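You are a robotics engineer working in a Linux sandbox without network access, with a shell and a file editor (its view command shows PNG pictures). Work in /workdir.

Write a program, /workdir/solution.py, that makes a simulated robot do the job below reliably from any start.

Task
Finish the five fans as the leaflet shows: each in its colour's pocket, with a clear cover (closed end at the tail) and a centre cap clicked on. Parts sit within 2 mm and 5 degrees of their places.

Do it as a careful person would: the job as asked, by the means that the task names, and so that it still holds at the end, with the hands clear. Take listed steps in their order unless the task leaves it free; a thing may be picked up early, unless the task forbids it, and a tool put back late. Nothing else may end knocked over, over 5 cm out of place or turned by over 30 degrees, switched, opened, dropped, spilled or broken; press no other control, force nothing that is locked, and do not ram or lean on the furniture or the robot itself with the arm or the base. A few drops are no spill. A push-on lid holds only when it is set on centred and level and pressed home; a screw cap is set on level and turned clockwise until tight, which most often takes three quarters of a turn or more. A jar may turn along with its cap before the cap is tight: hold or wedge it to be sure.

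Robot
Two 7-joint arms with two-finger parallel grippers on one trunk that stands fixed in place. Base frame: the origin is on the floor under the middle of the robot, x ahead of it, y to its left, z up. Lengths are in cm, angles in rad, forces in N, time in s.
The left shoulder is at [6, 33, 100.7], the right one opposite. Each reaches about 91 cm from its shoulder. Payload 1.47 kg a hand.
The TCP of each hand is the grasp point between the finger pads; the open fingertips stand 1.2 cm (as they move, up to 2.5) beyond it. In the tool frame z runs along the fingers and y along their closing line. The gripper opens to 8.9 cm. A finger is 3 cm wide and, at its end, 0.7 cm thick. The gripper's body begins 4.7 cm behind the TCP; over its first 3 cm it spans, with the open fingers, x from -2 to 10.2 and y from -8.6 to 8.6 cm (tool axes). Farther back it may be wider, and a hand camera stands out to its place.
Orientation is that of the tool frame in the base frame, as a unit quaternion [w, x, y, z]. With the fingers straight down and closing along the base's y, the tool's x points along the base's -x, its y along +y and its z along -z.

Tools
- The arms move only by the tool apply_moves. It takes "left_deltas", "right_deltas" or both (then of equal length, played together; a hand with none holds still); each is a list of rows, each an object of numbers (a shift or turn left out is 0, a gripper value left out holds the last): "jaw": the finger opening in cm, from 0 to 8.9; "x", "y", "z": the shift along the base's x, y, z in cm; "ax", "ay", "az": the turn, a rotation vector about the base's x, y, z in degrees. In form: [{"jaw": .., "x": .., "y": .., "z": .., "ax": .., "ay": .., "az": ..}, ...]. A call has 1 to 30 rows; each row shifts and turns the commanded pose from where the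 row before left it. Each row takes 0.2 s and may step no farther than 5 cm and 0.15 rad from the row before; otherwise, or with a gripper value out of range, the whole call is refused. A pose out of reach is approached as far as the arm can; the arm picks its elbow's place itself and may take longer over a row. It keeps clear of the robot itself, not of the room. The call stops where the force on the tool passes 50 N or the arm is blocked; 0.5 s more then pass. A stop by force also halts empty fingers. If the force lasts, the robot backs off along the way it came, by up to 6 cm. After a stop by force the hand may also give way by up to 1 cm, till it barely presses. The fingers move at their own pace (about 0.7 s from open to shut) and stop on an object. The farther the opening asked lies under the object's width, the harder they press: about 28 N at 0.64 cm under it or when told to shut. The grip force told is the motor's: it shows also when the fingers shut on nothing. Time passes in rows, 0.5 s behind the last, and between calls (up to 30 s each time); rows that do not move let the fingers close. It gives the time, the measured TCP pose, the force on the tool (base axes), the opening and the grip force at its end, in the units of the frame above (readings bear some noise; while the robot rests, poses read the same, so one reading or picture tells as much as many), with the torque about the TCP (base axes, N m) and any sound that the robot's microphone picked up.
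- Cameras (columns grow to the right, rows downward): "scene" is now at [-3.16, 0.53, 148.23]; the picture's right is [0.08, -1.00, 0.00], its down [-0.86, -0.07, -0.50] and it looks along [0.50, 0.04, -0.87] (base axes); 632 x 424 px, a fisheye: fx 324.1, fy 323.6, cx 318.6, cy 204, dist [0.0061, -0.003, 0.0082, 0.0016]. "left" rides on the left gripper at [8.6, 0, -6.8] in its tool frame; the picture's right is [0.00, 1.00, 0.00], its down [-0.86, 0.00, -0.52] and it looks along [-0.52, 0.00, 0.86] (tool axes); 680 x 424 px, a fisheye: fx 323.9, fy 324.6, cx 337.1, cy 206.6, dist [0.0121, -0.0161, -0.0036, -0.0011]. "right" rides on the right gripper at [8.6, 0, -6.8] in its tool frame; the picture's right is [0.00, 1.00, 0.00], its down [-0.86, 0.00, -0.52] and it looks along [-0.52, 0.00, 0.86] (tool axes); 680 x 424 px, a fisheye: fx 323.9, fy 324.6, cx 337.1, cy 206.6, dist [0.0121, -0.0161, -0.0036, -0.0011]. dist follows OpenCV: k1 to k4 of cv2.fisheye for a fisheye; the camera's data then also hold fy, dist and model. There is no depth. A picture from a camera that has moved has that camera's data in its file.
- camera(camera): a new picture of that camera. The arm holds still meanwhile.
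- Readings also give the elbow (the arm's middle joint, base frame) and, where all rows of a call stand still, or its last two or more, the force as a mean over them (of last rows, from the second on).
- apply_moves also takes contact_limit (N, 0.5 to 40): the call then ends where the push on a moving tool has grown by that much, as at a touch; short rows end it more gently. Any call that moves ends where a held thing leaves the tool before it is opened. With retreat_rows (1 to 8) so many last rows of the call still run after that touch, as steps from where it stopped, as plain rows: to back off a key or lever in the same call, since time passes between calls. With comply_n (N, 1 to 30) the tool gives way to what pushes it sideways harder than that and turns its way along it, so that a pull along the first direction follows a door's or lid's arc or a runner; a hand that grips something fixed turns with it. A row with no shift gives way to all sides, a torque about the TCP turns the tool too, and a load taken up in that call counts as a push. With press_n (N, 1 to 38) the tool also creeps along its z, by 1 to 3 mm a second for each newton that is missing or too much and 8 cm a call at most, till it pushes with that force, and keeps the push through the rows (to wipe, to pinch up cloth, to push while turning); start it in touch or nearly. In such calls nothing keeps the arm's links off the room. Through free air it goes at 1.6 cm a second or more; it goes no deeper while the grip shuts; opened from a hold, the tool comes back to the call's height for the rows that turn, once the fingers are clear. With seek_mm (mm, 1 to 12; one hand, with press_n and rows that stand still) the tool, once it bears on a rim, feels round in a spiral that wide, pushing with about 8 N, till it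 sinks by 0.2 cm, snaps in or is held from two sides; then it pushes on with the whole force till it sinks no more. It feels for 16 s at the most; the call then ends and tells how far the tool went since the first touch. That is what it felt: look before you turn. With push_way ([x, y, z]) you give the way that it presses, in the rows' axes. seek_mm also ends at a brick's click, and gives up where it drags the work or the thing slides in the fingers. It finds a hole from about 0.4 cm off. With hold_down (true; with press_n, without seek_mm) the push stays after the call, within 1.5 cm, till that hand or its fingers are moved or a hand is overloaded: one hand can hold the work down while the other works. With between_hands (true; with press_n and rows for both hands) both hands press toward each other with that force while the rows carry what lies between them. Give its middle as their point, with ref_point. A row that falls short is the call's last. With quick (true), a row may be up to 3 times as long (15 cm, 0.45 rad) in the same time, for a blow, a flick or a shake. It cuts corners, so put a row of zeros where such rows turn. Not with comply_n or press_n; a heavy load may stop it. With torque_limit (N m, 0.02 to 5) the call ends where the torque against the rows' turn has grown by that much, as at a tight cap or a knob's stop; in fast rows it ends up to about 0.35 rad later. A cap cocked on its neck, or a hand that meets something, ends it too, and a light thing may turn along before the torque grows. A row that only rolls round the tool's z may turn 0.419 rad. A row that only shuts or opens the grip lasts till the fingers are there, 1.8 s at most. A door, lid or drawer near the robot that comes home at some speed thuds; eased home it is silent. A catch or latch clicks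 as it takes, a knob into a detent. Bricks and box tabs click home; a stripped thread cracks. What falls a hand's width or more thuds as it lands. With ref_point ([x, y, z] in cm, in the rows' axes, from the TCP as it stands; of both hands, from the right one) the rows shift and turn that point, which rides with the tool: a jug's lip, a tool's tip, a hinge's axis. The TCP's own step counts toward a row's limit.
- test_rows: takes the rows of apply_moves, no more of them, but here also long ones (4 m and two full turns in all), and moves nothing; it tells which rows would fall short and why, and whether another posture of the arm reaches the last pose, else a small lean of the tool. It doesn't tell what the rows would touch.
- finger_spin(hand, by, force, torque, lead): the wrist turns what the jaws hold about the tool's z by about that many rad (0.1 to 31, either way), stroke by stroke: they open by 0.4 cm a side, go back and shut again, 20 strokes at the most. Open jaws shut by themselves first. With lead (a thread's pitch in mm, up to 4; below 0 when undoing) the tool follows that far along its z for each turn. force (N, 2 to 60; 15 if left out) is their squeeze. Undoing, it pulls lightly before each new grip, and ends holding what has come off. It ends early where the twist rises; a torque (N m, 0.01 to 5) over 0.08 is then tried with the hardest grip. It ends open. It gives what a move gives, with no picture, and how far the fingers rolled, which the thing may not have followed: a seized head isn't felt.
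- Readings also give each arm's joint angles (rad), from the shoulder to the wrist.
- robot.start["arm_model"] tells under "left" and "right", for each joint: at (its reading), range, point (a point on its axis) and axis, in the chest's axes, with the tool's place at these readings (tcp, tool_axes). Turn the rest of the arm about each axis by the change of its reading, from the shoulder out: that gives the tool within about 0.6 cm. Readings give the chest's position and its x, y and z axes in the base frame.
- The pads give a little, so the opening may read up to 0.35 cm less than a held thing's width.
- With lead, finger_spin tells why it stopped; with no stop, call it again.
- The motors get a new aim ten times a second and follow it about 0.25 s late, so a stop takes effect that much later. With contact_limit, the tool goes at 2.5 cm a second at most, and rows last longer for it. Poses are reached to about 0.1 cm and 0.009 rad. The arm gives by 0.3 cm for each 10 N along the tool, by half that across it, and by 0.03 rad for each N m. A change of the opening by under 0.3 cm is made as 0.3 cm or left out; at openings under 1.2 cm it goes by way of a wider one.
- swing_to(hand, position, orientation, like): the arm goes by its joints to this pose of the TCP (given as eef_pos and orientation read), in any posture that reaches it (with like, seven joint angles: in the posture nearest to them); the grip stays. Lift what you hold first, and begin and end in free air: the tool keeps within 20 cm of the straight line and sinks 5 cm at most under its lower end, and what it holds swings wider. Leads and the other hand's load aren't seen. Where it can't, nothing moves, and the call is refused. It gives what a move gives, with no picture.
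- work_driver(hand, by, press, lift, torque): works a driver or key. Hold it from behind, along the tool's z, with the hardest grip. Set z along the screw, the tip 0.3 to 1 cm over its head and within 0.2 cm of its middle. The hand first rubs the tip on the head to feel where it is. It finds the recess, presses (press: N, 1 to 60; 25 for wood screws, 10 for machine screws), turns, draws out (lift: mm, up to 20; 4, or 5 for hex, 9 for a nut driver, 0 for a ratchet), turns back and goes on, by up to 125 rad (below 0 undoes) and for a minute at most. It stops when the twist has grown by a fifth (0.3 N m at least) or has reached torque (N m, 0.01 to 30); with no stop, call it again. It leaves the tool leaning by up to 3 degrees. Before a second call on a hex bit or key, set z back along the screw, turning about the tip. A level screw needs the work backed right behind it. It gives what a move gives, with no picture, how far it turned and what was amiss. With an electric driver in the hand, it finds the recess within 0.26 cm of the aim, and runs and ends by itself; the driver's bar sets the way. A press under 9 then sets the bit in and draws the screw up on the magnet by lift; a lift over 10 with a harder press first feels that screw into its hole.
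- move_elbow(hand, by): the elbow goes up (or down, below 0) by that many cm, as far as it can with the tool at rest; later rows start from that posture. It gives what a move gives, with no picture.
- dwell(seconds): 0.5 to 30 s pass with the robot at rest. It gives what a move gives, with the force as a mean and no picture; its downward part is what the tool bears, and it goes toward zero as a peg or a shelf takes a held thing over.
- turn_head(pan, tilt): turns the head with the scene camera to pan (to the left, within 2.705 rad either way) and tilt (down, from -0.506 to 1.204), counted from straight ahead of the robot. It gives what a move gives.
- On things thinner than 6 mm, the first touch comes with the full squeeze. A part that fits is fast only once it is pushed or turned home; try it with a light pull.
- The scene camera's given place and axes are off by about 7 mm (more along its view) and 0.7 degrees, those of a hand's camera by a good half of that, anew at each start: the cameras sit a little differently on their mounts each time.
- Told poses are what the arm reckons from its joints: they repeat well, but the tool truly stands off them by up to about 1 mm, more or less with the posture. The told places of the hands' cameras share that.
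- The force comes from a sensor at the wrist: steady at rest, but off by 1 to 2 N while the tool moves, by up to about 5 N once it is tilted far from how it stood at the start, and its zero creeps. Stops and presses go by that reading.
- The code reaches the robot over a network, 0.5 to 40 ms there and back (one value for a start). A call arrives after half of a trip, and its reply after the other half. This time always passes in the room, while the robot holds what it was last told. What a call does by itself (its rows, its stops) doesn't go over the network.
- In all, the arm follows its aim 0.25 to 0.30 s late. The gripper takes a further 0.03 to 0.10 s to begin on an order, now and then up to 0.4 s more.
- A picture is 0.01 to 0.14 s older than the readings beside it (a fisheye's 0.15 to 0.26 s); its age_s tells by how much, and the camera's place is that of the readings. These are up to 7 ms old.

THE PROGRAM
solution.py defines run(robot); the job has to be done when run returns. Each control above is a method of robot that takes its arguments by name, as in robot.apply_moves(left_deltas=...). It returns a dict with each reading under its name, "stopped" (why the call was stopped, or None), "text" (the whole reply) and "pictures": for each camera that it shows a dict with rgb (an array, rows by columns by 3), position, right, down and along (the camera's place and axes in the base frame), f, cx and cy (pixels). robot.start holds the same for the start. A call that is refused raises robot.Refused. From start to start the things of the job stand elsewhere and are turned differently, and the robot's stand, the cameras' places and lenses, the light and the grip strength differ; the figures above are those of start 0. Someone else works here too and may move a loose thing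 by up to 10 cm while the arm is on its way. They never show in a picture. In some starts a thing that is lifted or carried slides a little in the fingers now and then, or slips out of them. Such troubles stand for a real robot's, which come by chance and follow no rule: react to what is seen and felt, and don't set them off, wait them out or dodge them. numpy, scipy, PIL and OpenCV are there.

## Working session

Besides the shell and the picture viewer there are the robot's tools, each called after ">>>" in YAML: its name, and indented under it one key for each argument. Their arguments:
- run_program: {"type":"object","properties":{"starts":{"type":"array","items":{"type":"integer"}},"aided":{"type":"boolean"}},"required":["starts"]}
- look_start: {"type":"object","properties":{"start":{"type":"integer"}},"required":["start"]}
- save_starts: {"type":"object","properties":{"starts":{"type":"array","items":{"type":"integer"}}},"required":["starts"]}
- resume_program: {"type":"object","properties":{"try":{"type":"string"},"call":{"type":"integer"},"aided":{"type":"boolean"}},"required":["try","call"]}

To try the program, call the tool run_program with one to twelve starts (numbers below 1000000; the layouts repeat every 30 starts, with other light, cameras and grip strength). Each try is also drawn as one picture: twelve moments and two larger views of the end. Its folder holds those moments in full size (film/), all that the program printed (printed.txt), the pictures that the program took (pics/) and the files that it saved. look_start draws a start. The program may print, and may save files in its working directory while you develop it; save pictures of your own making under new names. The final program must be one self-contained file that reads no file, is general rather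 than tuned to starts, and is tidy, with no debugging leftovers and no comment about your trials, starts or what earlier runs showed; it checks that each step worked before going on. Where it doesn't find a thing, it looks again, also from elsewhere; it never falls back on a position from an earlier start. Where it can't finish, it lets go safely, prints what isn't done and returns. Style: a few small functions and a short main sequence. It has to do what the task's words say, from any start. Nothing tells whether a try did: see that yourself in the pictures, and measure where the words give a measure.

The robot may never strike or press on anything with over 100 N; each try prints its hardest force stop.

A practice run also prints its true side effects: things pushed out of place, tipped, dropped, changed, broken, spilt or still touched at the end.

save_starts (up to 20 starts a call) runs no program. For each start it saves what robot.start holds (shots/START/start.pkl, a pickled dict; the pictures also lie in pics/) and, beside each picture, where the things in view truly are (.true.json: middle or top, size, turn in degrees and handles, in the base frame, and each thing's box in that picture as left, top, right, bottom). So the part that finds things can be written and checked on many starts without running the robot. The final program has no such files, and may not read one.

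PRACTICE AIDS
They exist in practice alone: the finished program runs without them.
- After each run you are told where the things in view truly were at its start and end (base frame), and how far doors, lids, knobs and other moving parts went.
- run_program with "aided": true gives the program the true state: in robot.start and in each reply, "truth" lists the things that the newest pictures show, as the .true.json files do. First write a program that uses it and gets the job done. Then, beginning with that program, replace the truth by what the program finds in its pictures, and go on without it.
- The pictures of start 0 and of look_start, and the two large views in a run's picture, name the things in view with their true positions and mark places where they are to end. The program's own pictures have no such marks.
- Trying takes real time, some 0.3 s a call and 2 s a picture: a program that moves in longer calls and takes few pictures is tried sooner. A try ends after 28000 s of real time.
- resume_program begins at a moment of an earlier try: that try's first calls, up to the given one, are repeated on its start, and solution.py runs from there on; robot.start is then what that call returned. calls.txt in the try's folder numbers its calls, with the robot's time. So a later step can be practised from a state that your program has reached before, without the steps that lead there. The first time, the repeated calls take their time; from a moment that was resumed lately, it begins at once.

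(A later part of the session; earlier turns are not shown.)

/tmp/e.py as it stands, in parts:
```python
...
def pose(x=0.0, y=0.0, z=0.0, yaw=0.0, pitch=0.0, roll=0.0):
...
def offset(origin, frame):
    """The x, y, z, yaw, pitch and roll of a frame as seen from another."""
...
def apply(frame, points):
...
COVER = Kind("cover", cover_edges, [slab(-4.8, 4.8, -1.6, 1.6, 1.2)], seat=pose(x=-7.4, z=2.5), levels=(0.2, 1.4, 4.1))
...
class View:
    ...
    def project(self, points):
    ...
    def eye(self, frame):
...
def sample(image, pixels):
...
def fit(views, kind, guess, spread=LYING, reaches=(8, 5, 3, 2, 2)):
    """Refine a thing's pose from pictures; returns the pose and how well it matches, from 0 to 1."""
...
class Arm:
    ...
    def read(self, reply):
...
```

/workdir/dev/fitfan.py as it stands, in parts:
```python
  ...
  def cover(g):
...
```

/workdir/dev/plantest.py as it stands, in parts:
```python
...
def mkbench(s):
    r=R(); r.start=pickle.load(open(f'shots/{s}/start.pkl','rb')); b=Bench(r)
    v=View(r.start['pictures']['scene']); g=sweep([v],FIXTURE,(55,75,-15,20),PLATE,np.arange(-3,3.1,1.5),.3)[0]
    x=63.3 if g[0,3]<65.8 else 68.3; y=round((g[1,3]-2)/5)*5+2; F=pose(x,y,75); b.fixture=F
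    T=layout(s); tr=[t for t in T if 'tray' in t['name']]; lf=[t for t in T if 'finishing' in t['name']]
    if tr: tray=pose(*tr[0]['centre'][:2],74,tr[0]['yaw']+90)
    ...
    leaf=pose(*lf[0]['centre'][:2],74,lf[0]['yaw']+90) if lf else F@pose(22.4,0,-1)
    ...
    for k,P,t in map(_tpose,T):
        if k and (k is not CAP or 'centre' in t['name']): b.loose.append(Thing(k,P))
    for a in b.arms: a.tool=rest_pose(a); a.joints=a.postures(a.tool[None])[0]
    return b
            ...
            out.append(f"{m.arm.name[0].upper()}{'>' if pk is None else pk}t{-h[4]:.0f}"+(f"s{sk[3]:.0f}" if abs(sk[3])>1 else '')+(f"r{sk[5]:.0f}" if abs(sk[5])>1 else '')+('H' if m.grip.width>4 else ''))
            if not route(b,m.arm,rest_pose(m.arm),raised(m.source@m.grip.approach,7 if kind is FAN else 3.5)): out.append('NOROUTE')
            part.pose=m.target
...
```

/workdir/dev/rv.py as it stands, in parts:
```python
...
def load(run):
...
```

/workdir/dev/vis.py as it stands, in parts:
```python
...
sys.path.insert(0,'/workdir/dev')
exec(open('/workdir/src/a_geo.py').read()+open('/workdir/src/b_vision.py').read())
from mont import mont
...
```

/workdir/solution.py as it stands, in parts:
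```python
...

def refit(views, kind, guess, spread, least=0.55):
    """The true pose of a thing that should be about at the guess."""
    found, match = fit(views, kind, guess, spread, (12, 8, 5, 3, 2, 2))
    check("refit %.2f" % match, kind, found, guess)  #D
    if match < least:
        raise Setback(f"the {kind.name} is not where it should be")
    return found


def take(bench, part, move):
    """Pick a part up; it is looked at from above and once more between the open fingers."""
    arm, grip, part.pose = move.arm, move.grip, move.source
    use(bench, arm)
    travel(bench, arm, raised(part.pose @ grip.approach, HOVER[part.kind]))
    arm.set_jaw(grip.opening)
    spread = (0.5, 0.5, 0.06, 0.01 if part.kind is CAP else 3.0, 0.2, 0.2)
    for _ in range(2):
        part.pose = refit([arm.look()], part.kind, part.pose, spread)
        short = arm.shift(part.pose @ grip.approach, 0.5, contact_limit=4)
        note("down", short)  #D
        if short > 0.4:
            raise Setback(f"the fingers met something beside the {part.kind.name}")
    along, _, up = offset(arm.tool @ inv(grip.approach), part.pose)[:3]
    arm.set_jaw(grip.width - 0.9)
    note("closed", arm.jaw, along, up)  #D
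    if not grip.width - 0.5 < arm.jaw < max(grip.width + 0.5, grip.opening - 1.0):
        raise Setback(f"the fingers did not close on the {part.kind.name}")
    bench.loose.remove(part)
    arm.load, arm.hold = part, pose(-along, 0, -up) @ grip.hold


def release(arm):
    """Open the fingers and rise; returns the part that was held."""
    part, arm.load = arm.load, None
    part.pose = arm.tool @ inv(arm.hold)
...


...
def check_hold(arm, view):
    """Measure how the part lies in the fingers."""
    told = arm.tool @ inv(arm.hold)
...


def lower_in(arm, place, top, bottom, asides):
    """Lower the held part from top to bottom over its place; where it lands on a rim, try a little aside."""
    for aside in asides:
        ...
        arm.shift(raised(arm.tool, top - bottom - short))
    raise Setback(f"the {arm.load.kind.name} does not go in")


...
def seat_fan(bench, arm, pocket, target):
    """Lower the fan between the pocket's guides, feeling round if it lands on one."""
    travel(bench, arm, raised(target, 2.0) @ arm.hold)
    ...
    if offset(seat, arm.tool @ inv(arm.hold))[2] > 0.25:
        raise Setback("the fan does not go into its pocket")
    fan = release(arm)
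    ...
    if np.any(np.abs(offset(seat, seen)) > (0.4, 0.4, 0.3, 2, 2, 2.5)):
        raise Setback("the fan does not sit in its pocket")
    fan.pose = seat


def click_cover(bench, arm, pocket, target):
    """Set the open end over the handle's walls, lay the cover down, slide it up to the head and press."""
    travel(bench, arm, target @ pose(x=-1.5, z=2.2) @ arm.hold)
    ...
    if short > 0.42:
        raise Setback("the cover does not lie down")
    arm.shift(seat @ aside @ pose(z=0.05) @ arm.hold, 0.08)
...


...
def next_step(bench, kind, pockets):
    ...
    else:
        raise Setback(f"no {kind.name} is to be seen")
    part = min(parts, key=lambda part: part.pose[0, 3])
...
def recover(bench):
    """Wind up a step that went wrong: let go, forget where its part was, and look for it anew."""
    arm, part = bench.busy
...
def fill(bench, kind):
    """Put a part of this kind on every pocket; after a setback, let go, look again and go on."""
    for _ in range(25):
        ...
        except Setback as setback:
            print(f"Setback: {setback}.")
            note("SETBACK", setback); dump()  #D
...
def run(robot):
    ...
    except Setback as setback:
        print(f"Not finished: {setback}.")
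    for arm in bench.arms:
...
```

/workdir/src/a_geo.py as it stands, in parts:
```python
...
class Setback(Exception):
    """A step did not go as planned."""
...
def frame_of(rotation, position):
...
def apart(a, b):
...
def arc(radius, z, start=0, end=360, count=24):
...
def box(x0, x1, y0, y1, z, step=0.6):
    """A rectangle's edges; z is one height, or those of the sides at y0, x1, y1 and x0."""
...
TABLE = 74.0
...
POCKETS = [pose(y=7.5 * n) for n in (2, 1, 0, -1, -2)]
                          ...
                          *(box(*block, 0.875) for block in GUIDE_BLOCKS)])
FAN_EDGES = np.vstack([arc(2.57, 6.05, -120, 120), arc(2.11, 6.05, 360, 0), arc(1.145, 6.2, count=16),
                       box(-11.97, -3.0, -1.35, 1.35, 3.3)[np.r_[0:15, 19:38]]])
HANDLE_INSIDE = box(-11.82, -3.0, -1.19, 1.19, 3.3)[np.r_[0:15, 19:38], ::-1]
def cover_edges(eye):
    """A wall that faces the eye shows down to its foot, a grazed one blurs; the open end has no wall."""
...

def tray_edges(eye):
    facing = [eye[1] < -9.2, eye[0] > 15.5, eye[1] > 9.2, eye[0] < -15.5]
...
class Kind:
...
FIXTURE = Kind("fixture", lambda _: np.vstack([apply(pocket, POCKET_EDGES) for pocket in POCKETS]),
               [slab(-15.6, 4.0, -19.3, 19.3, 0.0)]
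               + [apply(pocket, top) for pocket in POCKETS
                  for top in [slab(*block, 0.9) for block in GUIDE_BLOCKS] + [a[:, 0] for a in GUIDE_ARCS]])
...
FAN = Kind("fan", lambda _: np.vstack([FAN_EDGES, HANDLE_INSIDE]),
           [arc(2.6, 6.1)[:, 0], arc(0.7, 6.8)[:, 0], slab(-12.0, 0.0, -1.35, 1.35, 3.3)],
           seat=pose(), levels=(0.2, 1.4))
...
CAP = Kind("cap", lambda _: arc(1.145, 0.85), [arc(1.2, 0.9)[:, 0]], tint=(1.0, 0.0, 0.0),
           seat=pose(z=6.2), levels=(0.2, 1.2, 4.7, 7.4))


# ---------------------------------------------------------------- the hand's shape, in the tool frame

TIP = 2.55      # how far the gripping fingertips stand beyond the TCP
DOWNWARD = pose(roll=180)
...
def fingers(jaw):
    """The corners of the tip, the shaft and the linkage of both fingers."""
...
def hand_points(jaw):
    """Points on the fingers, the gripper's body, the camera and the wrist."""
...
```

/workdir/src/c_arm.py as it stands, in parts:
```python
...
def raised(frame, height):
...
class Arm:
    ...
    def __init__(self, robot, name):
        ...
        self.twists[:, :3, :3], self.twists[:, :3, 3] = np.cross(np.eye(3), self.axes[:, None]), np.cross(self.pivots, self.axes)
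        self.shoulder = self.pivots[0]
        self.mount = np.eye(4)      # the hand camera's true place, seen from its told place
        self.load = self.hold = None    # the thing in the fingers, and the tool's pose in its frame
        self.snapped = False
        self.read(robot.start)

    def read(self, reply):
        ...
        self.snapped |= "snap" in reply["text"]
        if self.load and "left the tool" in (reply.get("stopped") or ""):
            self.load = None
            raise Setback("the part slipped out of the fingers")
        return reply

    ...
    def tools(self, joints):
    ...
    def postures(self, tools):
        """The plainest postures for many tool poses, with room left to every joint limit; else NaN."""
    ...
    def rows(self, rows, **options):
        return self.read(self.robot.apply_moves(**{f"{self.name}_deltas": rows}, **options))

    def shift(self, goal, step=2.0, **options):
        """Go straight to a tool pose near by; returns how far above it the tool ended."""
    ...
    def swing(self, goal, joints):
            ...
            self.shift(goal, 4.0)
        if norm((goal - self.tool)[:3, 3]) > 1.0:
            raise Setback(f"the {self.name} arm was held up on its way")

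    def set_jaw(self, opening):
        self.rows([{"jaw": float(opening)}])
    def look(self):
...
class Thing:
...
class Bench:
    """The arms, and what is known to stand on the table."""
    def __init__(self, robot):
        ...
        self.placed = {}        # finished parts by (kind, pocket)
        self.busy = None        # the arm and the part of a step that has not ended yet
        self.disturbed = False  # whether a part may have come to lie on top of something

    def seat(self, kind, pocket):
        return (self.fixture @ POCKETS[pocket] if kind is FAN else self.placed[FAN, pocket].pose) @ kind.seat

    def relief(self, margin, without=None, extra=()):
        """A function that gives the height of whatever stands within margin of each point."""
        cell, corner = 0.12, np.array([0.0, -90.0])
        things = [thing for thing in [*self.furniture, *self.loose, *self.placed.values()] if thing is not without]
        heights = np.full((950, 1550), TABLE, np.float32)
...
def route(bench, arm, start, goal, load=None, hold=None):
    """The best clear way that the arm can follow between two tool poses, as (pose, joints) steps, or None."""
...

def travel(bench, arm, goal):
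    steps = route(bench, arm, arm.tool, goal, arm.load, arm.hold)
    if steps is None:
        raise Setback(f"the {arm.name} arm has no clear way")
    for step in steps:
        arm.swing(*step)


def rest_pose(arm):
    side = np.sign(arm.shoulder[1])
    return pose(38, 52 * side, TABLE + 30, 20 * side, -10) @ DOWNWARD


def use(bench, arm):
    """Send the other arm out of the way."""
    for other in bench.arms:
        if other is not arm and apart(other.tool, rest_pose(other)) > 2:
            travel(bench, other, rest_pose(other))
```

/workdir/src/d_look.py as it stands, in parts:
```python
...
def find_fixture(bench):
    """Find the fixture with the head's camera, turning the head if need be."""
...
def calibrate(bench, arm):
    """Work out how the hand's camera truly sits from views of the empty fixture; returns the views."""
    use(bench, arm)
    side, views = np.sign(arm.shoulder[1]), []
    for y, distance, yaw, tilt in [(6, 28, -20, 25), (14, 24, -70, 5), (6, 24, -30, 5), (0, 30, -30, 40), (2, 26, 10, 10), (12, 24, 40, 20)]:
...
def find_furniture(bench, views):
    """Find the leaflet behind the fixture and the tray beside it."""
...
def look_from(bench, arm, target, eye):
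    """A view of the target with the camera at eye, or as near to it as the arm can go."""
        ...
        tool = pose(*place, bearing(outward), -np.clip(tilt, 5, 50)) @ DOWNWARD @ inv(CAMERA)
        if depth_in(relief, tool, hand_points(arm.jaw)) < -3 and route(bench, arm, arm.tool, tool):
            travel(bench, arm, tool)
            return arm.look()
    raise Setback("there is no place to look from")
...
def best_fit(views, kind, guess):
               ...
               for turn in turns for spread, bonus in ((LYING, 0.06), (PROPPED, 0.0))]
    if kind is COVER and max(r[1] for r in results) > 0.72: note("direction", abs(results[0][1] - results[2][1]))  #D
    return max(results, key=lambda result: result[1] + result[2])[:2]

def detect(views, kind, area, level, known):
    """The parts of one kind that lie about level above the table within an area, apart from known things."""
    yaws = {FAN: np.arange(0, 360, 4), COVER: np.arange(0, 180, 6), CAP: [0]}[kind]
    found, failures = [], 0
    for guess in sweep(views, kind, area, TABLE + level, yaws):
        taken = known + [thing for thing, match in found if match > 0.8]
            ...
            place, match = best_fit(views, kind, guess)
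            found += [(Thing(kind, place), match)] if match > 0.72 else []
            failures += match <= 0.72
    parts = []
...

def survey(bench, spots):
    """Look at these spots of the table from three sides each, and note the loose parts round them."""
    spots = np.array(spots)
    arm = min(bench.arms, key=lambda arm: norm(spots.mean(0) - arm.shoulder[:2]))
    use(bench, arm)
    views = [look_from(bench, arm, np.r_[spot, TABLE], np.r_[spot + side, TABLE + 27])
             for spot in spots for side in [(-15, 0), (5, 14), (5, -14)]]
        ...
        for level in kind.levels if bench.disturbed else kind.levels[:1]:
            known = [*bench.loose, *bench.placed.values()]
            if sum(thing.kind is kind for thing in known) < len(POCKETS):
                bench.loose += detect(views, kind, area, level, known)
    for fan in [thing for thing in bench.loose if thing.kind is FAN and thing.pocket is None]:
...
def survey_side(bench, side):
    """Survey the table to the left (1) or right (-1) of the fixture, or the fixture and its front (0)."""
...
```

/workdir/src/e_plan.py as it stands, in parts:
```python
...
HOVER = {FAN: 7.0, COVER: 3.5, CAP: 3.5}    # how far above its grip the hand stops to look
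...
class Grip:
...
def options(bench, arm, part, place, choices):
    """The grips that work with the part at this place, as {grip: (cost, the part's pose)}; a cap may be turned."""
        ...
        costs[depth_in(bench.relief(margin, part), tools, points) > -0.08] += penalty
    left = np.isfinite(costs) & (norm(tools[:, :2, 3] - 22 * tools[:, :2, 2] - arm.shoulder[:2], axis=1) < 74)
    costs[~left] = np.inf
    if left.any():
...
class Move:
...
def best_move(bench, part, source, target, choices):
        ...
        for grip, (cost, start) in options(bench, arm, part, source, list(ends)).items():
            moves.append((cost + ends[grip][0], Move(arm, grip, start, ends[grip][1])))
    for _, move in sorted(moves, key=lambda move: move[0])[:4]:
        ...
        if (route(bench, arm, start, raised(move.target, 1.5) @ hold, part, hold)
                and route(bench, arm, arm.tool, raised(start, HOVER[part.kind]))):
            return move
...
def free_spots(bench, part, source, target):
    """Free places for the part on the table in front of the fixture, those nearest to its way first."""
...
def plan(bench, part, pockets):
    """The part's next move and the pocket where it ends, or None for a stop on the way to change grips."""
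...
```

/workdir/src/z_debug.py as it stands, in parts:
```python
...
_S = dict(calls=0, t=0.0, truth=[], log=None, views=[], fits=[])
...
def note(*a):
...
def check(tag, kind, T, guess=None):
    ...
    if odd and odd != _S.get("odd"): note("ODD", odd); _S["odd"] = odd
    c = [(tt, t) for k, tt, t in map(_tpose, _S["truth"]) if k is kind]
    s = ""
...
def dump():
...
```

```bash
cd /workdir && cat > dev/t7.py <<'EOF'
exec(open('dev/rv.py').read())
def wall(view, cover, end):
    points = np.array([[(end * x, y, z) for y in np.linspace(-0.8, 0.8, 7)] for x, z in [(5.6, 0.0), (4.8, 0.5), (3.5, 1.2)]])
    pixels = view.project(apply(cover, points))
    floor, face, top = np.median(sample(view.rgb, pixels).sum(2), 1)
    return (face - floor) / (top - floor), sample(view.free, pixels).min() > .5, top/floor
res={1:[],-1:[]}
for run in sys.argv[1:]:
    V,F=load(run); c0=min(c for c,tag,k,T,g in F if k=='cover'); vs=[V[c] for c in V.calls if c<=c0][-6:]
    seen={}
    for v in vs:
        for k,T,t in map(_tpose,v.truth):
            if k is COVER: seen[tuple(t['centre'])]=T
    for T in seen.values():
        for y in (0,180):
            P,m=fit(vs,COVER,T@pose(yaw=y)); P=P@pose(yaw=-y); s=''
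            for v in vs:
                for end in (1,-1):
                    e=v.eye(P); sl=(end*e[0]-4.8)/e[2]
                    if sl>0.3:
                        r,ok,c=wall(v,P,end)
                        if ok: s+=' %s s%.2f d%.0f r%.2f c%.1f;'%('open' if end>0 else 'SHUT',sl,norm(e),r,c); res[end].append((sl,r))
            if y==180: print(run[4:],y,'dx %.2f'%offset(T,P)[0],s)
for e in res:
    a=np.array(res[e])
    for lo,hi in((.3,.45),(.45,.6),(.6,3)):
        r=a[(a[:,0]>lo)&(a[:,0]<=hi),1]
        if len(r): print(e,lo,hi,len(r),np.percentile(r,[0,10,50,90,100]))
EOF
timeout 500 python3 dev/t7.py 019_start0 019_start3 019_start7 019_start13
```

```text
start0 180 dx -0.09  SHUT s0.58 d34 r0.46 c2.7;
start0 180 dx -0.08  SHUT s0.59 d35 r0.48 c2.9;
start0 180 dx -0.15 
start0 180 dx -0.12 
start0 180 dx 0.01  open s0.47 d35 r-0.07 c2.5;
start3 180 dx -0.03  SHUT s0.60 d34 r0.46 c2.6;
start3 180 dx 0.00  SHUT s0.61 d35 r0.51 c3.0; SHUT s0.54 d40 r0.50 c2.9;
start3 180 dx -0.02 
start3 180 dx -0.03 
start3 180 dx 0.05  SHUT s0.60 d34 r0.49 c2.4;
start7 180 dx -0.10  SHUT s0.58 d34 r0.35 c2.5;
start7 180 dx -0.08  SHUT s0.59 d35 r0.41 c2.9; SHUT s0.53 d41 r0.40 c2.9;
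start7 180 dx -0.08 
start7 180 dx -0.14 
start7 180 dx -0.02  SHUT s0.44 d36 r0.50 c2.4;
start13 180 dx 0.06  SHUT s0.60 d34 r0.16 c2.4; SHUT s0.67 d47 r0.21 c3.0;
start13 180 dx -0.35  open s0.34 d31 r1.02 c3.2; open s0.69 d35 r1.00 c3.1; open s0.63 d44 r1.35 c2.3;
start13 180 dx 0.07  SHUT s0.59 d36 r0.25 c3.1;
start13 180 dx 0.02 
start13 180 dx 0.03  SHUT s0.61 d35 r0.18 c2.4;
1 0.3 0.45 2 [-0.05  0.06  0.48  0.91  1.02]
1 0.45 0.6 3 [-0.1  -0.1  -0.07 -0.05 -0.04]
1 0.6 3 3 [-0.06  0.15  1.    1.28  1.35]
-1 0.3 0.45 2 [0.5 0.5 0.5 0.5 0.5]
-1 0.45 0.6 17 [0.23 0.3  0.43 0.49 0.5 ]
-1 0.6 3 9 [0.15 0.16 0.2  0.5  0.51]/workdir/dev/t7.py:6: RuntimeWarning: divide by zero encountered in scalar divide
  return (face - floor) / (top - floor), sample(view.free, pixels).min() > .5, top/floor
/workdir/dev/t7.py:6: RuntimeWarning: invalid value encountered in scalar divide
  return (face - floor) / (top - floor), sample(view.free, pixels).min() > .5, top/floor
```

```bash
cd /workdir && grep -h "found" runs/019_*/notes.txt | awk '{print $5, $4}' | sort | awk '{a[$1]=a[$1]" "$2} END{for(k in a) print k, a[k]}' | cut -c1-420; grep -h "refit" runs/019_*/notes.txt | awk '{print $5, $4}' | sort | awk '{n[$1]++; if(n[$1]<=30) a[$1]=a[$1]" "$2} END{for(k in a) print "refit", k, a[k]}'; grep -n "SETBACK\|ODD\|left the" runs/019_start7/notes.txt | cut -c1-220 | head -24
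```

```text
fan  0.80 0.83 0.86 0.86 0.87 0.88 0.88 0.88 0.89 0.89 0.90 0.90 0.91 0.92 0.92 0.93 0.94 0.95 0.95 0.96 0.97 0.97 0.98 0.98
cap  0.90 0.94 0.95 0.97 0.98 0.99 1.00 1.00 1.00 1.00 1.00 1.00 1.00 1.00 1.00 1.00 1.00 1.00 1.00 1.00 1.00 1.00 1.00 1.00 1.00 1.00
cover  0.73 0.81 0.88 0.89 0.89 0.90 0.90 0.91 0.93 0.94 0.94 0.94 0.95 0.95 0.95 0.95 0.96 0.96 0.96 0.96 0.97 0.97 0.97 0.97 0.97 0.97 0.98 0.98 0.99 0.99 1.00 1.00 1.00 1.00 1.00 1.00 1.00 1.00 1.00 1.00 1.00 1.00 1.00 1.00
refit fixture  0.34 0.39 0.40 0.42 0.46 0.46 0.48 0.48 0.49 0.52 0.56 0.57 0.58 0.59 0.68 0.68 0.72 0.72 0.73 0.76
refit fan  0.00 0.01 0.08 0.18 0.31 0.32 0.32 0.33 0.34 0.35 0.36 0.36 0.37 0.38 0.38 0.38 0.39 0.39 0.39 0.39 0.40 0.40 0.40 0.42 0.42 0.42 0.43 0.43 0.43 0.45
refit cap  0.75 0.83 0.83 0.88 0.88 0.88 0.88 0.88 0.88 0.92 0.92 0.92 0.92 0.96 0.96 0.96 0.96 0.96 0.96 0.96 0.96 0.96 0.96 1.00 1.00 1.00 1.00 1.00 1.00 1.00
refit cover  0.35 0.45 0.50 0.52 0.57 0.62 0.62 0.62 0.62 0.62 0.62 0.64 0.64 0.64 0.67 0.67 0.67 0.67 0.67 0.69 0.69 0.69 0.69 0.69 0.69 0.69 0.69 0.69 0.71 0.71
37:[94 132] SETBACK the left arm was held up on its way
123:[297 451] SETBACK the cover does not go in
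125:[311 473] ODD [('cover', [60.8, 16.6, 78.5], -88.0, 15)]
133:[329 498] ODD [('cover', [57.2, 17.3, 81.0], -91.0, 23)]
135:[329 498] SETBACK the cover is not where it should be
146:[359 536] SETBACK the fan is not where it should be
157:[386 566] SETBACK the fan is not where it should be
168:[418 606] SETBACK the cover is not where it should be
179:[442 629] SETBACK the fan is not where it should be
196:[484 679] SETBACK the fan is not where it should be
213:[525 728] SETBACK the fan is not where it should be
224:[552 755] SETBACK the fan is not where it should be
239:[590 803]    >> swing_to stopped (left hand): the held thing left the tool; the commanded pose is now the measured one []
240:[590 803] SETBACK the part slipped out of the fingers
242:[601 813] ODD [('cover', [52.4, 22.7, 75.1], -92.0, 19)]
252:[614 827] SETBACK the fan is not where it should be
263:[641 856] SETBACK the fan is not where it should be
288:[706 930] SETBACK the cover does not go in
305:[749 983] SETBACK the fan is not where it should be
310:[767 1005] SETBACK the cover is not where it should be
321:[791 1029] SETBACK the fan is not where it should be
332:[818 1057] SETBACK the fan is not where it should be
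347:[859 1107] ODD [('d fan', [64.8, 14.9, 77.7], -68.0, 83), ('cover', [61.9, 14.3, 77.5], 86.0, 97)]
350:[859 1107] SETBACK the fan is not where it should be
```

```bash
cd /workdir && cp -r src /tmp/src_019 && python3 - <<'EOF'
import re
def sub(path, old, new, count=1):
    s=open(path).read(); assert s.count(old)>=1,(path,old); open(path,'w').write(s.replace(old,new,count))
# geometry
sub('src/a_geo.py','''FAN_EDGES = np.vstack([arc(2.57, 6.05, -120, 120), arc(2.11, 6.05, 360, 0), arc(1.145, 6.2, count=16),
                       box(-11.97, -3.0, -1.35, 1.35, 3.3)[np.r_[0:15, 19:38]]])''','''HEAD_EDGES = np.vstack([arc(2.57, 6.05, -120, 120), arc(2.11, 6.05, 360, 0), arc(1.145, 6.2, count=16)])
FAN_EDGES = np.vstack([HEAD_EDGES, box(-11.97, -3.0, -1.35, 1.35, 3.3)[np.r_[0:15, 19:38]]])''')
sub('src/a_geo.py','''def tray_edges(eye):''','''def cover_outline(eye):
    """Those edges of a cover that look the same whichever way round it lies."""
    edges = cover_edges(eye)
    return edges[~((np.abs(edges[:, 0, 0]) > 4.7) & (edges[:, 0, 0] * eye[0] > 4.8 ** 2))]


def tray_edges(eye):''')
sub('src/a_geo.py','''           seat=pose(z=6.2), levels=(0.2, 1.2, 4.7, 7.4))
''','''           seat=pose(z=6.2), levels=(0.2, 1.2, 4.7, 7.4))
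FAN_HEAD = Kind("fan", lambda _: HEAD_EDGES, [])
COVER_OUTLINE = Kind("cover", cover_outline, [])
''')
# arm
sub('src/c_arm.py','''        if self.load and "left the tool" in (reply.get("stopped") or ""):
            self.load = None
            raise Setback("the part slipped out of the fingers")
        return reply''','''        self.stopped = reply.get("stopped")
        if self.load:
            self.load.pose = self.tool @ inv(self.hold)
            if "left the tool" in (self.stopped or "") or self.jaw < self.span - 0.6:
                self.load = None
                raise Setback("the part slipped out of the fingers")''')
sub('src/c_arm.py','''        self.load = self.hold = None    # the thing in the fingers, and the tool's pose in its frame
        self.snapped = False
''','''        self.load = None            # the part in the fingers
        self.hold = np.eye(4)       # the tool's pose in that part's frame
        self.span = 0.0             # the opening at which it was gripped
        self.snapped = False        # whether something was heard to click
''')
sub('src/c_arm.py','''        return self.read(self.robot.apply_moves(''','''        self.read(self.robot.apply_moves(''')
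sub('src/c_arm.py','''        if norm((goal - self.tool)[:3, 3]) > 1.0:
''','''        if norm((goal - self.tool)[:3, 3]) > 1.0: note("swing missed", (goal - self.tool)[:3, 3], self.stopped)  #D
        if self.stopped or norm((goal - self.tool)[:3, 3]) > 3.0:
''')
sub('src/c_arm.py','''    def set_jaw(self, opening):''','''    def go_home(self):
        """Rise above everything on the table and swing to the rest pose."""
        if self.tool[2, 3] < self.home[2, 3] - 5:
            self.shift(raised(self.tool, self.home[2, 3] - self.tool[2, 3]))
        self.swing(self.home, self.postures(self.home[None])[0])

    def set_jaw(self, opening):''')
sub('src/c_arm.py','''        self.shoulder = self.pivots[0]
''','''        self.shoulder, self.side = self.pivots[0], np.sign(self.pivots[0, 1])
        self.home = pose(38, 52 * self.side, TABLE + 30, 20 * self.side, -10) @ DOWNWARD
''')
s=open('src/c_arm.py').read()
s=s[:s.index('def travel(bench')]+'''def travel(bench, arm, goal):
    """Go to a tool pose by a clear way; from a cramped posture, by way of the rest pose."""
    steps = route(bench, arm, arm.tool, goal, arm.load, arm.hold)
    if steps is None:
        note("by way of home", arm.joints)  #D
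        arm.go_home()
        steps = route(bench, arm, arm.tool, goal, arm.load, arm.hold)
    if steps is None:
        raise Setback(f"the {arm.name} arm has no clear way")
    for step in steps:
        arm.swing(*step)


def use(bench, arm):
    """Send the other arm out of the way."""
    for other in bench.arms:
        if other is not arm and apart(other.tool, other.home) > 2:
            travel(bench, other, other.home)
'''
s=s.replace('''        self.busy = None        # the arm and the part of a step that has not ended yet
''','''        self.busy = None        # the part of a step that has not ended yet
''')
s=s.replace('''    def relief(self, margin''','''    def parts(self):
        return [*self.loose, *self.placed.values()]

    def lacks(self, kind):
        """Whether some part of this kind has not been found."""
        return sum(part.kind is kind for part in self.parts()) < len(POCKETS)

    def relief(self, margin''')
s=s.replace('''[*self.furniture, *self.loose, *self.placed.values()] if''','''self.furniture + self.parts() if''')
open('src/c_arm.py','w').write(s)
# look
sub('src/d_look.py','''    side, views = np.sign(arm.shoulder[1]), []''','''    side, views = arm.side, []''')
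sub('src/d_look.py','''and route(bench, arm, arm.tool, tool):
            travel(bench, arm, tool)
            return arm.look()''','''and route(bench, arm, arm.home, tool):
            travel(bench, arm, tool)
            return arm.look()''')
sub('src/d_look.py','''    if kind is COVER and max(r[1] for r in results) > 0.72: note("direction", abs(results[0][1] - results[2][1]))  #D
''','')
sub('src/d_look.py','''    found, failures = [], 0
''','''    found, failures, least = [], 0, 0.7 if kind is FAN else 0.78
''')
sub('src/d_look.py','''if match > 0.72 else []
            failures += match <= 0.72''','''if match > least else []
            failures += match <= least''')
sub('src/d_look.py','''    arm = min(bench.arms, key=lambda arm: norm(spots.mean(0) - arm.shoulder[:2]))
    use(bench, arm)
''','''    arm = nearest_arm(bench, spots.mean(0))
''')
sub('src/d_look.py','''            known = [*bench.loose, *bench.placed.values()]
            if sum(thing.kind is kind for thing in known) < len(POCKETS):
                bench.loose += detect(views, kind, area, level, known)''','''            if bench.lacks(kind):
                bench.loose += detect(views, kind, area, level, bench.parts())''')
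sub('src/d_look.py','''def survey(bench, spots):''','''def nearest_arm(bench, spot):
    arm = min(bench.arms, key=lambda arm: norm(spot - arm.shoulder[:2]))
    use(bench, arm)
    return arm


def survey(bench, spots):''')
open('src/d_look.py','a').write('''

def refit(views, kind, guess, spread, least=0.55):
    """The true pose of a thing that should be about at the guess."""
    found, match = fit(views, kind, guess, spread, (12, 8, 5, 3, 2, 2))
    check("refit %.2f" % match, kind, found, guess)  #D
    if match < least:
        raise Setback(f"the {kind.name} is not where it should be")
    return found


def wall_shows(view, cover, end):
    """How far one end of a cover is brighter than the ground, as a share of the top; None if it isn't seen."""
    eye = view.eye(cover)
    rows = [[(end * x, y, z) for y in np.linspace(-0.8, 0.8, 9)] for x, z in [(5.3, 0.0), (4.8, 0.5), (3.5, 1.2)]]
    pixels = view.project(apply(cover, np.array(rows)))
    if end * eye[0] - 4.8 < 0.35 * eye[2] or sample(view.free, pixels).min() < 0.5:
        return None
    ground, face, top = np.median(sample(view.rgb, pixels).sum(2), 1)
    note("wall", end, (end * eye[0] - 4.8) / eye[2], eye, ground, face, top, (face - ground) / max(top - ground, 30))  #D
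    return (face - ground) / max(top - ground, 30)


def tell_ends(bench, cover):
    """Look at a cover from beyond both its ends, and turn its frame so that x points to the open one."""
    arm = nearest_arm(bench, cover.pose[:2, 3])
    ends = [apply(cover.pose, np.array([[end * 4.8, 0, 0], [end * 19, 0, 0]])) for end in (1, -1)]
    views = [look_from(bench, arm, target, eye + (0, 0, 19)) for target, eye in ends]
    cover.pose = refit(views, COVER_OUTLINE, cover.pose, (0.5, 0.5, 0.15, 3.0, 0.3, 0.3))
    walls = [(end, wall_shows(view, cover.pose, end)) for view in views for end in (1, -1)]
    if sum(end * (wall - 0.08) for end, wall in walls if wall is not None) > 0:
        cover.pose = cover.pose @ pose(yaw=180)
    check("ends", COVER, cover.pose)  #D
''')
# plan
sub('src/e_plan.py','''    left = np.isfinite(costs) & (norm(tools[:, :2, 3] - 22 * tools[:, :2, 2] - arm.shoulder[:2], axis=1) < 74)
''','''    wrist = norm(tools[:, :2, 3] - 22 * tools[:, :2, 2] - arm.shoulder[:2], axis=1)
    left = np.isfinite(costs) & (wrist < 74) & (wrist > (0 if place is part.pose else 25))
''')
sub('src/e_plan.py','''            moves.append((cost + ends[grip][0], Move(''','''            moves.append((cost + 2 * ends[grip][0], Move(''')
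sub('src/e_plan.py','''route(bench, arm, arm.tool, raised(start, HOVER''','''route(bench, arm, arm.home, raised(start, HOVER''')
EOF
cat > src/f_skill.py <<'EOF'


# ---------------------------------------------------------------- handling the parts

def take(bench, part, move):
    """Pick a part up; it is looked at from above and once more between the open fingers."""
    arm, grip, part.pose = move.arm, move.grip, move.source
    use(bench, arm)
    travel(bench, arm, raised(part.pose @ grip.approach, HOVER[part.kind]))
    arm.set_jaw(grip.opening)
    spread = (0.5, 0.5, 0.06, 0.01 if part.kind is CAP else 3.0, 0.2, 0.2)
    for _ in range(2):
        part.pose = refit([arm.look()], part.kind, part.pose, spread, 0.5)
        short = arm.shift(part.pose @ grip.approach, 0.5, contact_limit=4)
        note("down", short)  #D
        if short > 0.4:
            raise Setback(f"the fingers met something beside the {part.kind.name}")
    along, _, up = offset(arm.tool @ inv(grip.approach), part.pose)[:3]
    arm.set_jaw(grip.width - 0.9)
    note("closed", arm.jaw, along, up)  #D
    if not grip.width - 0.5 < arm.jaw < max(grip.width + 0.5, grip.opening - 1.0):
        raise Setback(f"the fingers did not close on the {part.kind.name}")
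    bench.loose.remove(part)
    arm.load, arm.hold, arm.span = part, pose(-along, 0, -up) @ grip.hold, min(arm.jaw, grip.width)


def release(arm):
    """Open the fingers and rise; returns the part that was held."""
    part, arm.load = arm.load, None
    arm.set_jaw(min(8.9, arm.jaw + 1.3))
    arm.shift(raised(arm.tool, 3.0))
    return part


def set_down(bench, arm, spot):
    """Lower the held part onto a free spot of the table till it touches."""
    travel(bench, arm, raised(spot, 1.0) @ arm.hold)
    arm.shift(raised(arm.tool, -4.5), 0.15, contact_limit=5)
    part = release(arm)
    part.pose = spot
    bench.loose.append(part)


def check_hold(arm, view):
    """Measure how the part lies in the fingers."""
    spread = (0.4, 0.15, 0.2, 1.0, 2.0, 0.3) if arm.load.kind is FAN else (0.4, 0.15, 0.05, 1.0, 0.4, 0.3)
    arm.hold = inv(refit([view], arm.load.kind, arm.load.pose, spread, 0.5)) @ arm.tool


def lower_in(arm, place, top, bottom, asides):
    """Lower the held part from top to bottom over its place; where it lands on a rim, try a little aside."""
    for aside in asides:
        goal = place @ pose(*aside) @ arm.hold
        arm.shift(raised(goal, top), 0.3)
        short = arm.shift(raised(goal, bottom), 0.08, contact_limit=4)
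        note("lower", aside, short, offset(goal, arm.tool) * (1, -1, -1, -1, -1, 1))  #D
        if short < 0.28 or arm.snapped:
            return pose(*aside)
        arm.shift(raised(arm.tool, top - bottom - short))
    raise Setback(f"the {arm.load.kind.name} does not go in")


def press(arm, forces):
    for force in forces:
        if not arm.snapped:
            arm.rows([{}] * 6, press_n=force, push_way=[0, 0, -1])
            note("press", force, arm.snapped, arm.tool[:3, 3])  #D


def click_on(arm, top):
    """Press the held part till it clicks: as it is held, and if that is not enough with the shut fingertips."""
    press(arm, [15])
    part = release(arm)
    if not arm.snapped:
        arm.set_jaw(0.0)
        lowest_edge = apply(arm.tool, np.array([[-1.5 * np.sign(arm.tool[2, 0].round(1)), 0.0, TIP]]))[0]
        touching = pose(*(top[:3, 3] - lowest_edge)) @ arm.tool
        arm.shift(raised(touching, 1.0), 0.5)
        arm.shift(raised(touching, -0.2), 0.1, contact_limit=4)
        note("touch", offset(touching, arm.tool))  #D
        press(arm, [22, 30, 38, 38])
        arm.shift(raised(arm.tool, 3.0))
    if not arm.snapped:
        raise Setback(f"the {part.kind.name} did not click")


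def sight_fan(bench, view, pocket):
    """Where this view shows a seated fan, so that the errors of arm and camera cancel out."""
    return refit([view], FAN_HEAD, bench.seat(FAN, pocket), (0.3, 0.3, 0.1, 0.01, 0.05, 0.05), 0.4)


def seat_fan(bench, arm, pocket, target):
    """Lower the fan between the pocket's guides, feeling round if it lands on one."""
    travel(bench, arm, raised(target, 2.0) @ arm.hold)
    view = arm.look()
    check_hold(arm, view)
    seat = refit([view], FIXTURE, bench.fixture, (0.2, 0.2, 0.05, 0.1, 0.05, 0.05), 0.0) @ POCKETS[pocket]
    arm.shift(raised(seat, 1.3) @ arm.hold, 0.3)
    arm.shift(raised(seat, -0.3) @ arm.hold, 0.1, contact_limit=5)
    for _ in range(3):
        note("fan at", offset(seat, arm.load.pose))  #D
        if offset(seat, arm.load.pose)[2] > 0.25:
            arm.rows([{}] * 3, press_n=8, seek_mm=4, push_way=[0, 0, -1])
        else:
            break  #D
    if offset(seat, arm.load.pose)[2] > 0.25:
        raise Setback("the fan does not go into its pocket")
    release(arm)
    seen = refit([arm.look()], FAN, seat, (0.3, 0.3, 0.2, 2.0, 1.0, 1.0))
    if np.any(np.abs(offset(seat, seen)) > (0.4, 0.4, 0.3, 2, 2, 2.5)):
        raise Setback("the fan does not sit in its pocket")


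def click_cover(bench, arm, pocket, target):
    """Set the open end over the handle's walls, lay the cover down, slide it up to the head and press."""
    travel(bench, arm, target @ pose(x=-1.5, z=2.2) @ arm.hold)
    view = arm.look()
    check_hold(arm, view)
    seat = sight_fan(bench, view, pocket) @ COVER.seat
    nose_down = pose(x=4.5) @ pose(pitch=4) @ pose(x=-4.8)
    aside = lower_in(arm, seat @ nose_down, 1.4, 0.25, [(0, y) for y in (0, 0.1, 0, -0.1, 0, 0.2, -0.2, 0.3, -0.3)])
    short = arm.shift(seat @ aside @ pose(x=-0.3, z=0.1) @ arm.hold, 0.08, contact_limit=4)
    note("level", short, offset(seat, arm.load.pose))  #D
    if short > 0.48:
        raise Setback("the cover does not lie down")
    arm.shift(seat @ aside @ pose(z=0.05) @ arm.hold, 0.08)
    click_on(arm, raised(seat, 1.4))


def click_cap(bench, arm, pocket, target):
    """Set the cap over the fan's hub and press."""
    travel(bench, arm, pose(x=-2.5, z=2.0) @ target @ arm.hold)
    seat = frame_of(target[:3, :3], (sight_fan(bench, arm.look(), pocket) @ CAP.seat)[:3, 3])
    arm.shift(raised(seat, 1.5) @ arm.hold)
    ring = [(0.3 * np.cos(a), 0.3 * np.sin(a)) for a in np.radians(range(0, 360, 60))]
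    aside = lower_in(arm, seat, 1.0, 0.17, [(0, 0)] + ring)
    click_on(arm, raised(seat @ aside, 1.1))


def put_aside(bench, arm):
    """Set the held part down on a free spot, allowing for it to hang lower in the fingers than it should."""
    part, arm.hold = arm.load, raised(arm.hold, 3.0 if arm.load.kind is FAN else 1.5)
    grip = Grip(arm.hold, arm.hold, arm.jaw, arm.jaw, hand_points(arm.jaw + 1.3), 0.0, False)
    for spot in free_spots(bench, part, part.pose, part.pose):
        for _, spot in options(bench, arm, part, spot, [grip]).values():
            if route(bench, arm, arm.home, raised(spot, 1.0) @ arm.hold, part, arm.hold):
                return set_down(bench, arm, spot)
    raise Setback(f"there is no room to put the {part.kind.name} down")


def clear_hands(bench):
    """Bring both hands into a safe state: loads set down, fingers open and raised."""
    for arm in bench.arms:
        if arm.load:
            put_aside(bench, arm)
        elif arm.tool[2, 3] < TABLE + 14:
            arm.set_jaw(min(8.9, arm.jaw + 0.8))
            arm.shift(raised(arm.tool, TABLE + 14 - arm.tool[2, 3]))


# ---------------------------------------------------------------- the job

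def find_part(bench, kind, pockets):
    """The nearest loose part of this kind; the table is searched as long as any is missing."""
    for side in (0, 1, -1):
        if bench.lacks(kind):
            survey_side(bench, side)
    parts = [part for part in bench.loose if part.kind is kind and part.pocket in (None, *pockets)]
    if not parts:
        raise Setback(f"no {kind.name} is to be seen")
    return min(parts, key=lambda part: part.pose[0, 3])


def next_step(bench, kind, pockets):
    """Bring a loose part of this kind to its place, or nearer to it."""
    part = bench.busy = find_part(bench, kind, pockets)
    if kind is COVER:
        tell_ends(bench, part)
    move, pocket = plan(bench, part, pockets if part.pocket is None else [part.pocket])
    note("PLAN", kind.name, pocket, move.arm.name, offset(np.eye(4), move.source)[:4], "->", offset(np.eye(4), move.target)[:4], offset(np.eye(4), move.grip.approach @ DOWNWARD))  #D
    move.arm.snapped = False
    take(bench, part, move)
    if pocket is None:
        set_down(bench, move.arm, move.target)
    else:
        {FAN: seat_fan, COVER: click_cover, CAP: click_cap}[kind](bench, move.arm, pocket, move.target)
        bench.placed[kind, pocket] = Thing(kind, bench.seat(kind, pocket))
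        note("PLACED", kind.name, pocket)  #D
    bench.busy = None


def recover(bench):
    """Wind up a step that went wrong: let go, forget where its part was, and look for it anew."""
    clear_hands(bench)
    part, bench.busy, bench.disturbed = bench.busy, None, True
    if part:
        bench.loose = [thing for thing in bench.loose if thing is not part]
        survey(bench, [part.pose[:2, 3]])


def fill(bench, kind):
    """Put a part of this kind on every pocket; after a setback, let go, look again and go on."""
    setbacks = 0
    while pockets := [n for n in range(len(POCKETS)) if (kind, n) not in bench.placed]:
        try:
            if bench.busy:
                recover(bench)
            next_step(bench, kind, pockets)
        except Setback as setback:
            print(f"Setback: {setback}.")
            note("SETBACK", setback); dump()  #D
            setbacks += 1
            if setbacks > 8:
                raise Setback(f"{len(pockets)} {kind.name}s are not in place") from None


def run(robot):
    bench = Bench(robot)
    try:
        for arm in bench.arms:
            arm.go_home()
        find_fixture(bench)
        find_furniture(bench, [view for arm in bench.arms for view in calibrate(bench, arm)])
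        survey_side(bench, -1)
        survey_side(bench, 1)
        for kind in FAN, COVER, CAP:
            fill(bench, kind)
    except Setback as setback:
        print(f"Not finished: {setback}.")
    try:
        clear_hands(bench)
        for arm in bench.arms:
            travel(bench, arm, arm.home)
    except Setback as setback:
        print(f"The hands are not clear: {setback}.")
EOF
python3 - <<'EOF'
def sub(path, old, new, count=1):
    s=open(path).read(); assert s.count(old)>=1,(path,old); open(path,'w').write(s.replace(old,new,count))
sub('/workdir/src/f_skill.py','''        else:
            break  #D
''','''        else: break  #D
''')
sub('/workdir/src/c_arm.py','''        return (self.fixture @ POCKETS[pocket] if kind is FAN else self.placed[FAN, pocket].pose) @ kind.seat''','''        return self.fixture @ POCKETS[pocket] @ kind.seat''')
sub('/workdir/src/z_debug.py','''    c = [(tt, t) for k, tt, t in map(_tpose, _S["truth"]) if k is kind]''','''    c = [(tt, t) for k, tt, t in map(_tpose, _S["truth"]) if k and k.name == kind.name]''')
s=open('/workdir/dev/plantest.py').read().replace('rest_pose(a)','a.home').replace('rest_pose(m.arm)','m.arm.home'); open('/workdir/dev/plantest.py','w').write(s)
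EOF
grep -n "rest_pose" src/*.py; ./build.sh && (timeout 550 python3 dev/plantest.py $(seq 0 14) > /tmp/p1.txt 2>&1 & timeout 550 python3 dev/plantest.py $(seq 15 29) > /tmp/p2.txt 2>&1; wait; cat /tmp/p1.txt /tmp/p2.txt | cut -c1-200)
```

```text
1146 solution.py
0 [63.3  7. ] L1t10 L3t10 L4t-0 L2t10 L0t10 | R0t20 R1t10 R2t10 R3t10 R>t10r5 L4t10 | L0t10 R1t20 R2t10 R3t10 R4t30 | 5s
1 [63.3 12. ] L1t10 L3t10 L4t10 L2t10 L>t30H L0t10 | L0t10 R1t10 R2t10 R3t10 R>t40s-15 L4t10 | L0t10 R1t20 R>t40 R2t10 R3t10 R4t10 | 7s
2 [63.3 -3. ] R1t10 L3t10 L4t10 L2t10 L0t10 | L0t10 R1t10 R2t10 R3t10 R4t10 | R0t10 R1t10 R2t10 R3t10 R4t20 | 4s
3 [68.3  2. ] L1t10 L3t10 L4t10 L>t10H L2t10 L0t10 | R0t20 R1t10 R2t10 R3t10 R>t50s-30 R4t10 | R0t30 R1t20 R2t10 R3t10 R4t20 | 5s
4 [63.3  2. ] R1t10 L3t10 L4t10 L>t10H L2t10 L0t10 | L0t10 R1t10 R2t10 R3t10 R4t10 | L0t20 R1t10 R2t10 R3t10 R4t10 | 4s
5 [68.3  7. ] L1t10 L3t10 L4t10 L2t10 L0t20 | L0t-0 R1t10 R2t10 R3t10 R4t10 | L0t30 R1t30 R2t10 R3t10 R4t10 | 4s
6 [68.3 -3. ] L1t10 L3t10 L>t10H L4t20 L2t10 L>t20H L0t10 | R0t10 R1t10 R2t10 R3t10 R>t40 R4t10 | R0t20 R1t20 R2t10 R3t10 R4t10 | 5s
7 [68.3  2. ] L1t10 L3t10 L4t10 L2t10 L>t50s30 L0t10 | R0t20 R1t10 R2t10 R3t10 R>t50 R4t10 | L0t20 R1t20 R2t10 R3t10 R4t10 | 4s
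8 [63.3 -8. ] R1t10 L3t10 L4t20 L2t10 L0t10 | R0t10 R1t10 R2t10 R3t10 R4t20 | R0t10 R1t10 R2t10 R3t10 R4t10 | 4s
9 [68.3  2. ] L1t10 L3t10 L4t10 L2t10 L0t10 | R0t20 R1t10 R2t10 R3t10 R4t10 | L0t10 R1t20 R2t10 R3t10 R4t10 | 4s
10 [68.3 -3. ] L1t10 L3t10 L4t20 L2t10 L>t40H L0t10 | R0t10 R1t10 R2t10 R3t10 R>t10s-15 R4t10 | R0t20 R1t10 R2t10 R3t10 R>t40 R4t10 | 6s
11 [68.3  2. ] L1t10 L3t10 L4t10 L>t10H L2t10 L0t10 | R0t20 R1t10 R2t10 R3t10 R>t20s-30 R4t10 | R0t30 R1t20 R2t10 R3t10 R>t57 R4t10 | 6s
12 [68.3  2. ] L1t10 L3t-0 L4t10 L2t10 L>t40H L0t10 | R0t20 R1t10 R2t10 R3t10 R>t10r-5 R4t10 | L0t10 R1t20 R2t10 R3t10 R4t20 | 5s
13 [63.3 -3. ] L1t10 L3t10 L>t10 L4t10 L2t10 L>t20H L0t10 | R0t10 R1t10 R2t10 R3t10 R4t10 | R0t10 R1t20 R2t10 R3t10 R>t57 R4t10 | 6s
14 [63.3  7. ] L1t10 L3t10 L4t10 L2t10 L0t10 | R0t20 R1t10 R2t10 R3t10 R>t40s-15 R4t10 | L0t20 R1t10 R2t10 R3t10 R4t30 | 5s
15 [68.3  2. ] L1t10 L3t10 L4t10 L>t10H L2t10 L0t10 | R0t20 R1t10 R2t10 R3t10 R>t50 R4t10 | R0t30 R1t20 R2t10 R3t10 R4t10 | 5s
16 [68.3  2. ] L1t10 L3t10 L>t10H L4t10 L2t10 L>t20H L0t10 | R0t20 R1t10 R2t10 R3t10 R>t10r-5 R4t10 | R0t30 R1t20 R2t10 R3t10 R>t50 R4t10 | 6s
17 [68.3 -3. ] L1t10 L3t10 L4t20 L>t20H L2t10 L0t10 | R0t10 R1t10 R2t10 R3t10 R>t10r-5 R4t10 | R0t20 R1t10 R2t10 R3t10 R4t30 | 5s
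18 [63.3  7. ] L1t10 L3t10 L>t10 L4t10 L2t10 L0t30 | R0t20 R1t10 R2t10 R3t10 R>t10r5 L4t10 | L0t10 R1t20 R2t10 R3t10 R4t10 | 5s
19 [68.3  2. ] L1t10 L3t10 L>t10H L4t10 L2t10 L0t20 | R0t20 R1t10 R2t10 R3t10 | R0t30 R1t20 R2t10 R3t10 R4t20 | 4s
20 [68.3 12. ] L1t10 L3t10 L4t10 L2t10 L0t10 | L0t-0 R1t20 R2t10 R3t10 R>t10r-5 L4t10 | L0t10 R1t30 R2t20 R3t10 R4t20 | 4s
21 [63.3  7. ] L1t10 L3t10 L4t10 L2t10 L0t10 | R0t20 R1t10 R2t10 R3t10 R4t10 | L0t10 R1t20 R2t10 R3t10 R4t10 | 4s
22 [68.3  2. ] L1t10 L3t10 L4t10 L>t10H L2t10 L0t10 | R0t20 R1t10 R2t10 R3t10 R>t10s15 R4t10 | L0t10 R1t20 R2t10 R3t10 R4t10 | 5s
23 [63.3 12. ] L1t10 L3t10 L4t10 L2t10 L0t10 | L0t10 R1t10 R2t10 R3t10 R4t30 | L0t10 R1t20 R2t10 R3t10 R4t30 | 4s
24 [63.3  7. ] L1t10 L3t10 L4t10 L2t10 L0t10 | L0t10 R>t10r5 L1t10 R2t10 R3t10 R4t10 | L0t10 R1t10 R2t10 R3t10 R4t20 | 5s
25 [68.3 12. ] L1t10 L3t10 L4t20 L2t10 L0t20 | L0t-0 R1t20 R2t10 R3t10 R>t10r-5 L4t10 | L0t10 L1t30 R2t20 R3t10 R4t10 | 4s
26 [63.3 -8. ] R1t10 L3t10 L4t20 L2t10 L>t30H L0t10 | R0t10 R1t10 R2t10 R3t10 R4t10 | R0t10 R1t10 R2t10 R3t10 R4t10 | 4s
27 [63.3  2. ] L1t10 L3t10 L4t-0 L2t10 L0t10 | R0t10 R1t10 R2t10 R3t10 R4t10 | R0t20 R1t10 R2t10 R3t10 R4t10 | 4s
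28 [68.3  2. ] L1t10 L3t10 L4t10 L2t-0 L0t20 | L0t10 R1t10 R2t10 R3t10 R>t10r-5 R4t10 | L0t10 R1t20 R2t10 R3t10 R4t30 | 4s
29 [63.3  2. ] L1t10 L3t10 L4t10 L2t10 L0t10 | L0t10 R1t10 R2t10 R3t10 R4t10 | R0t20 R1t10 R2t10 R3t10 R4t30 | 4s
```

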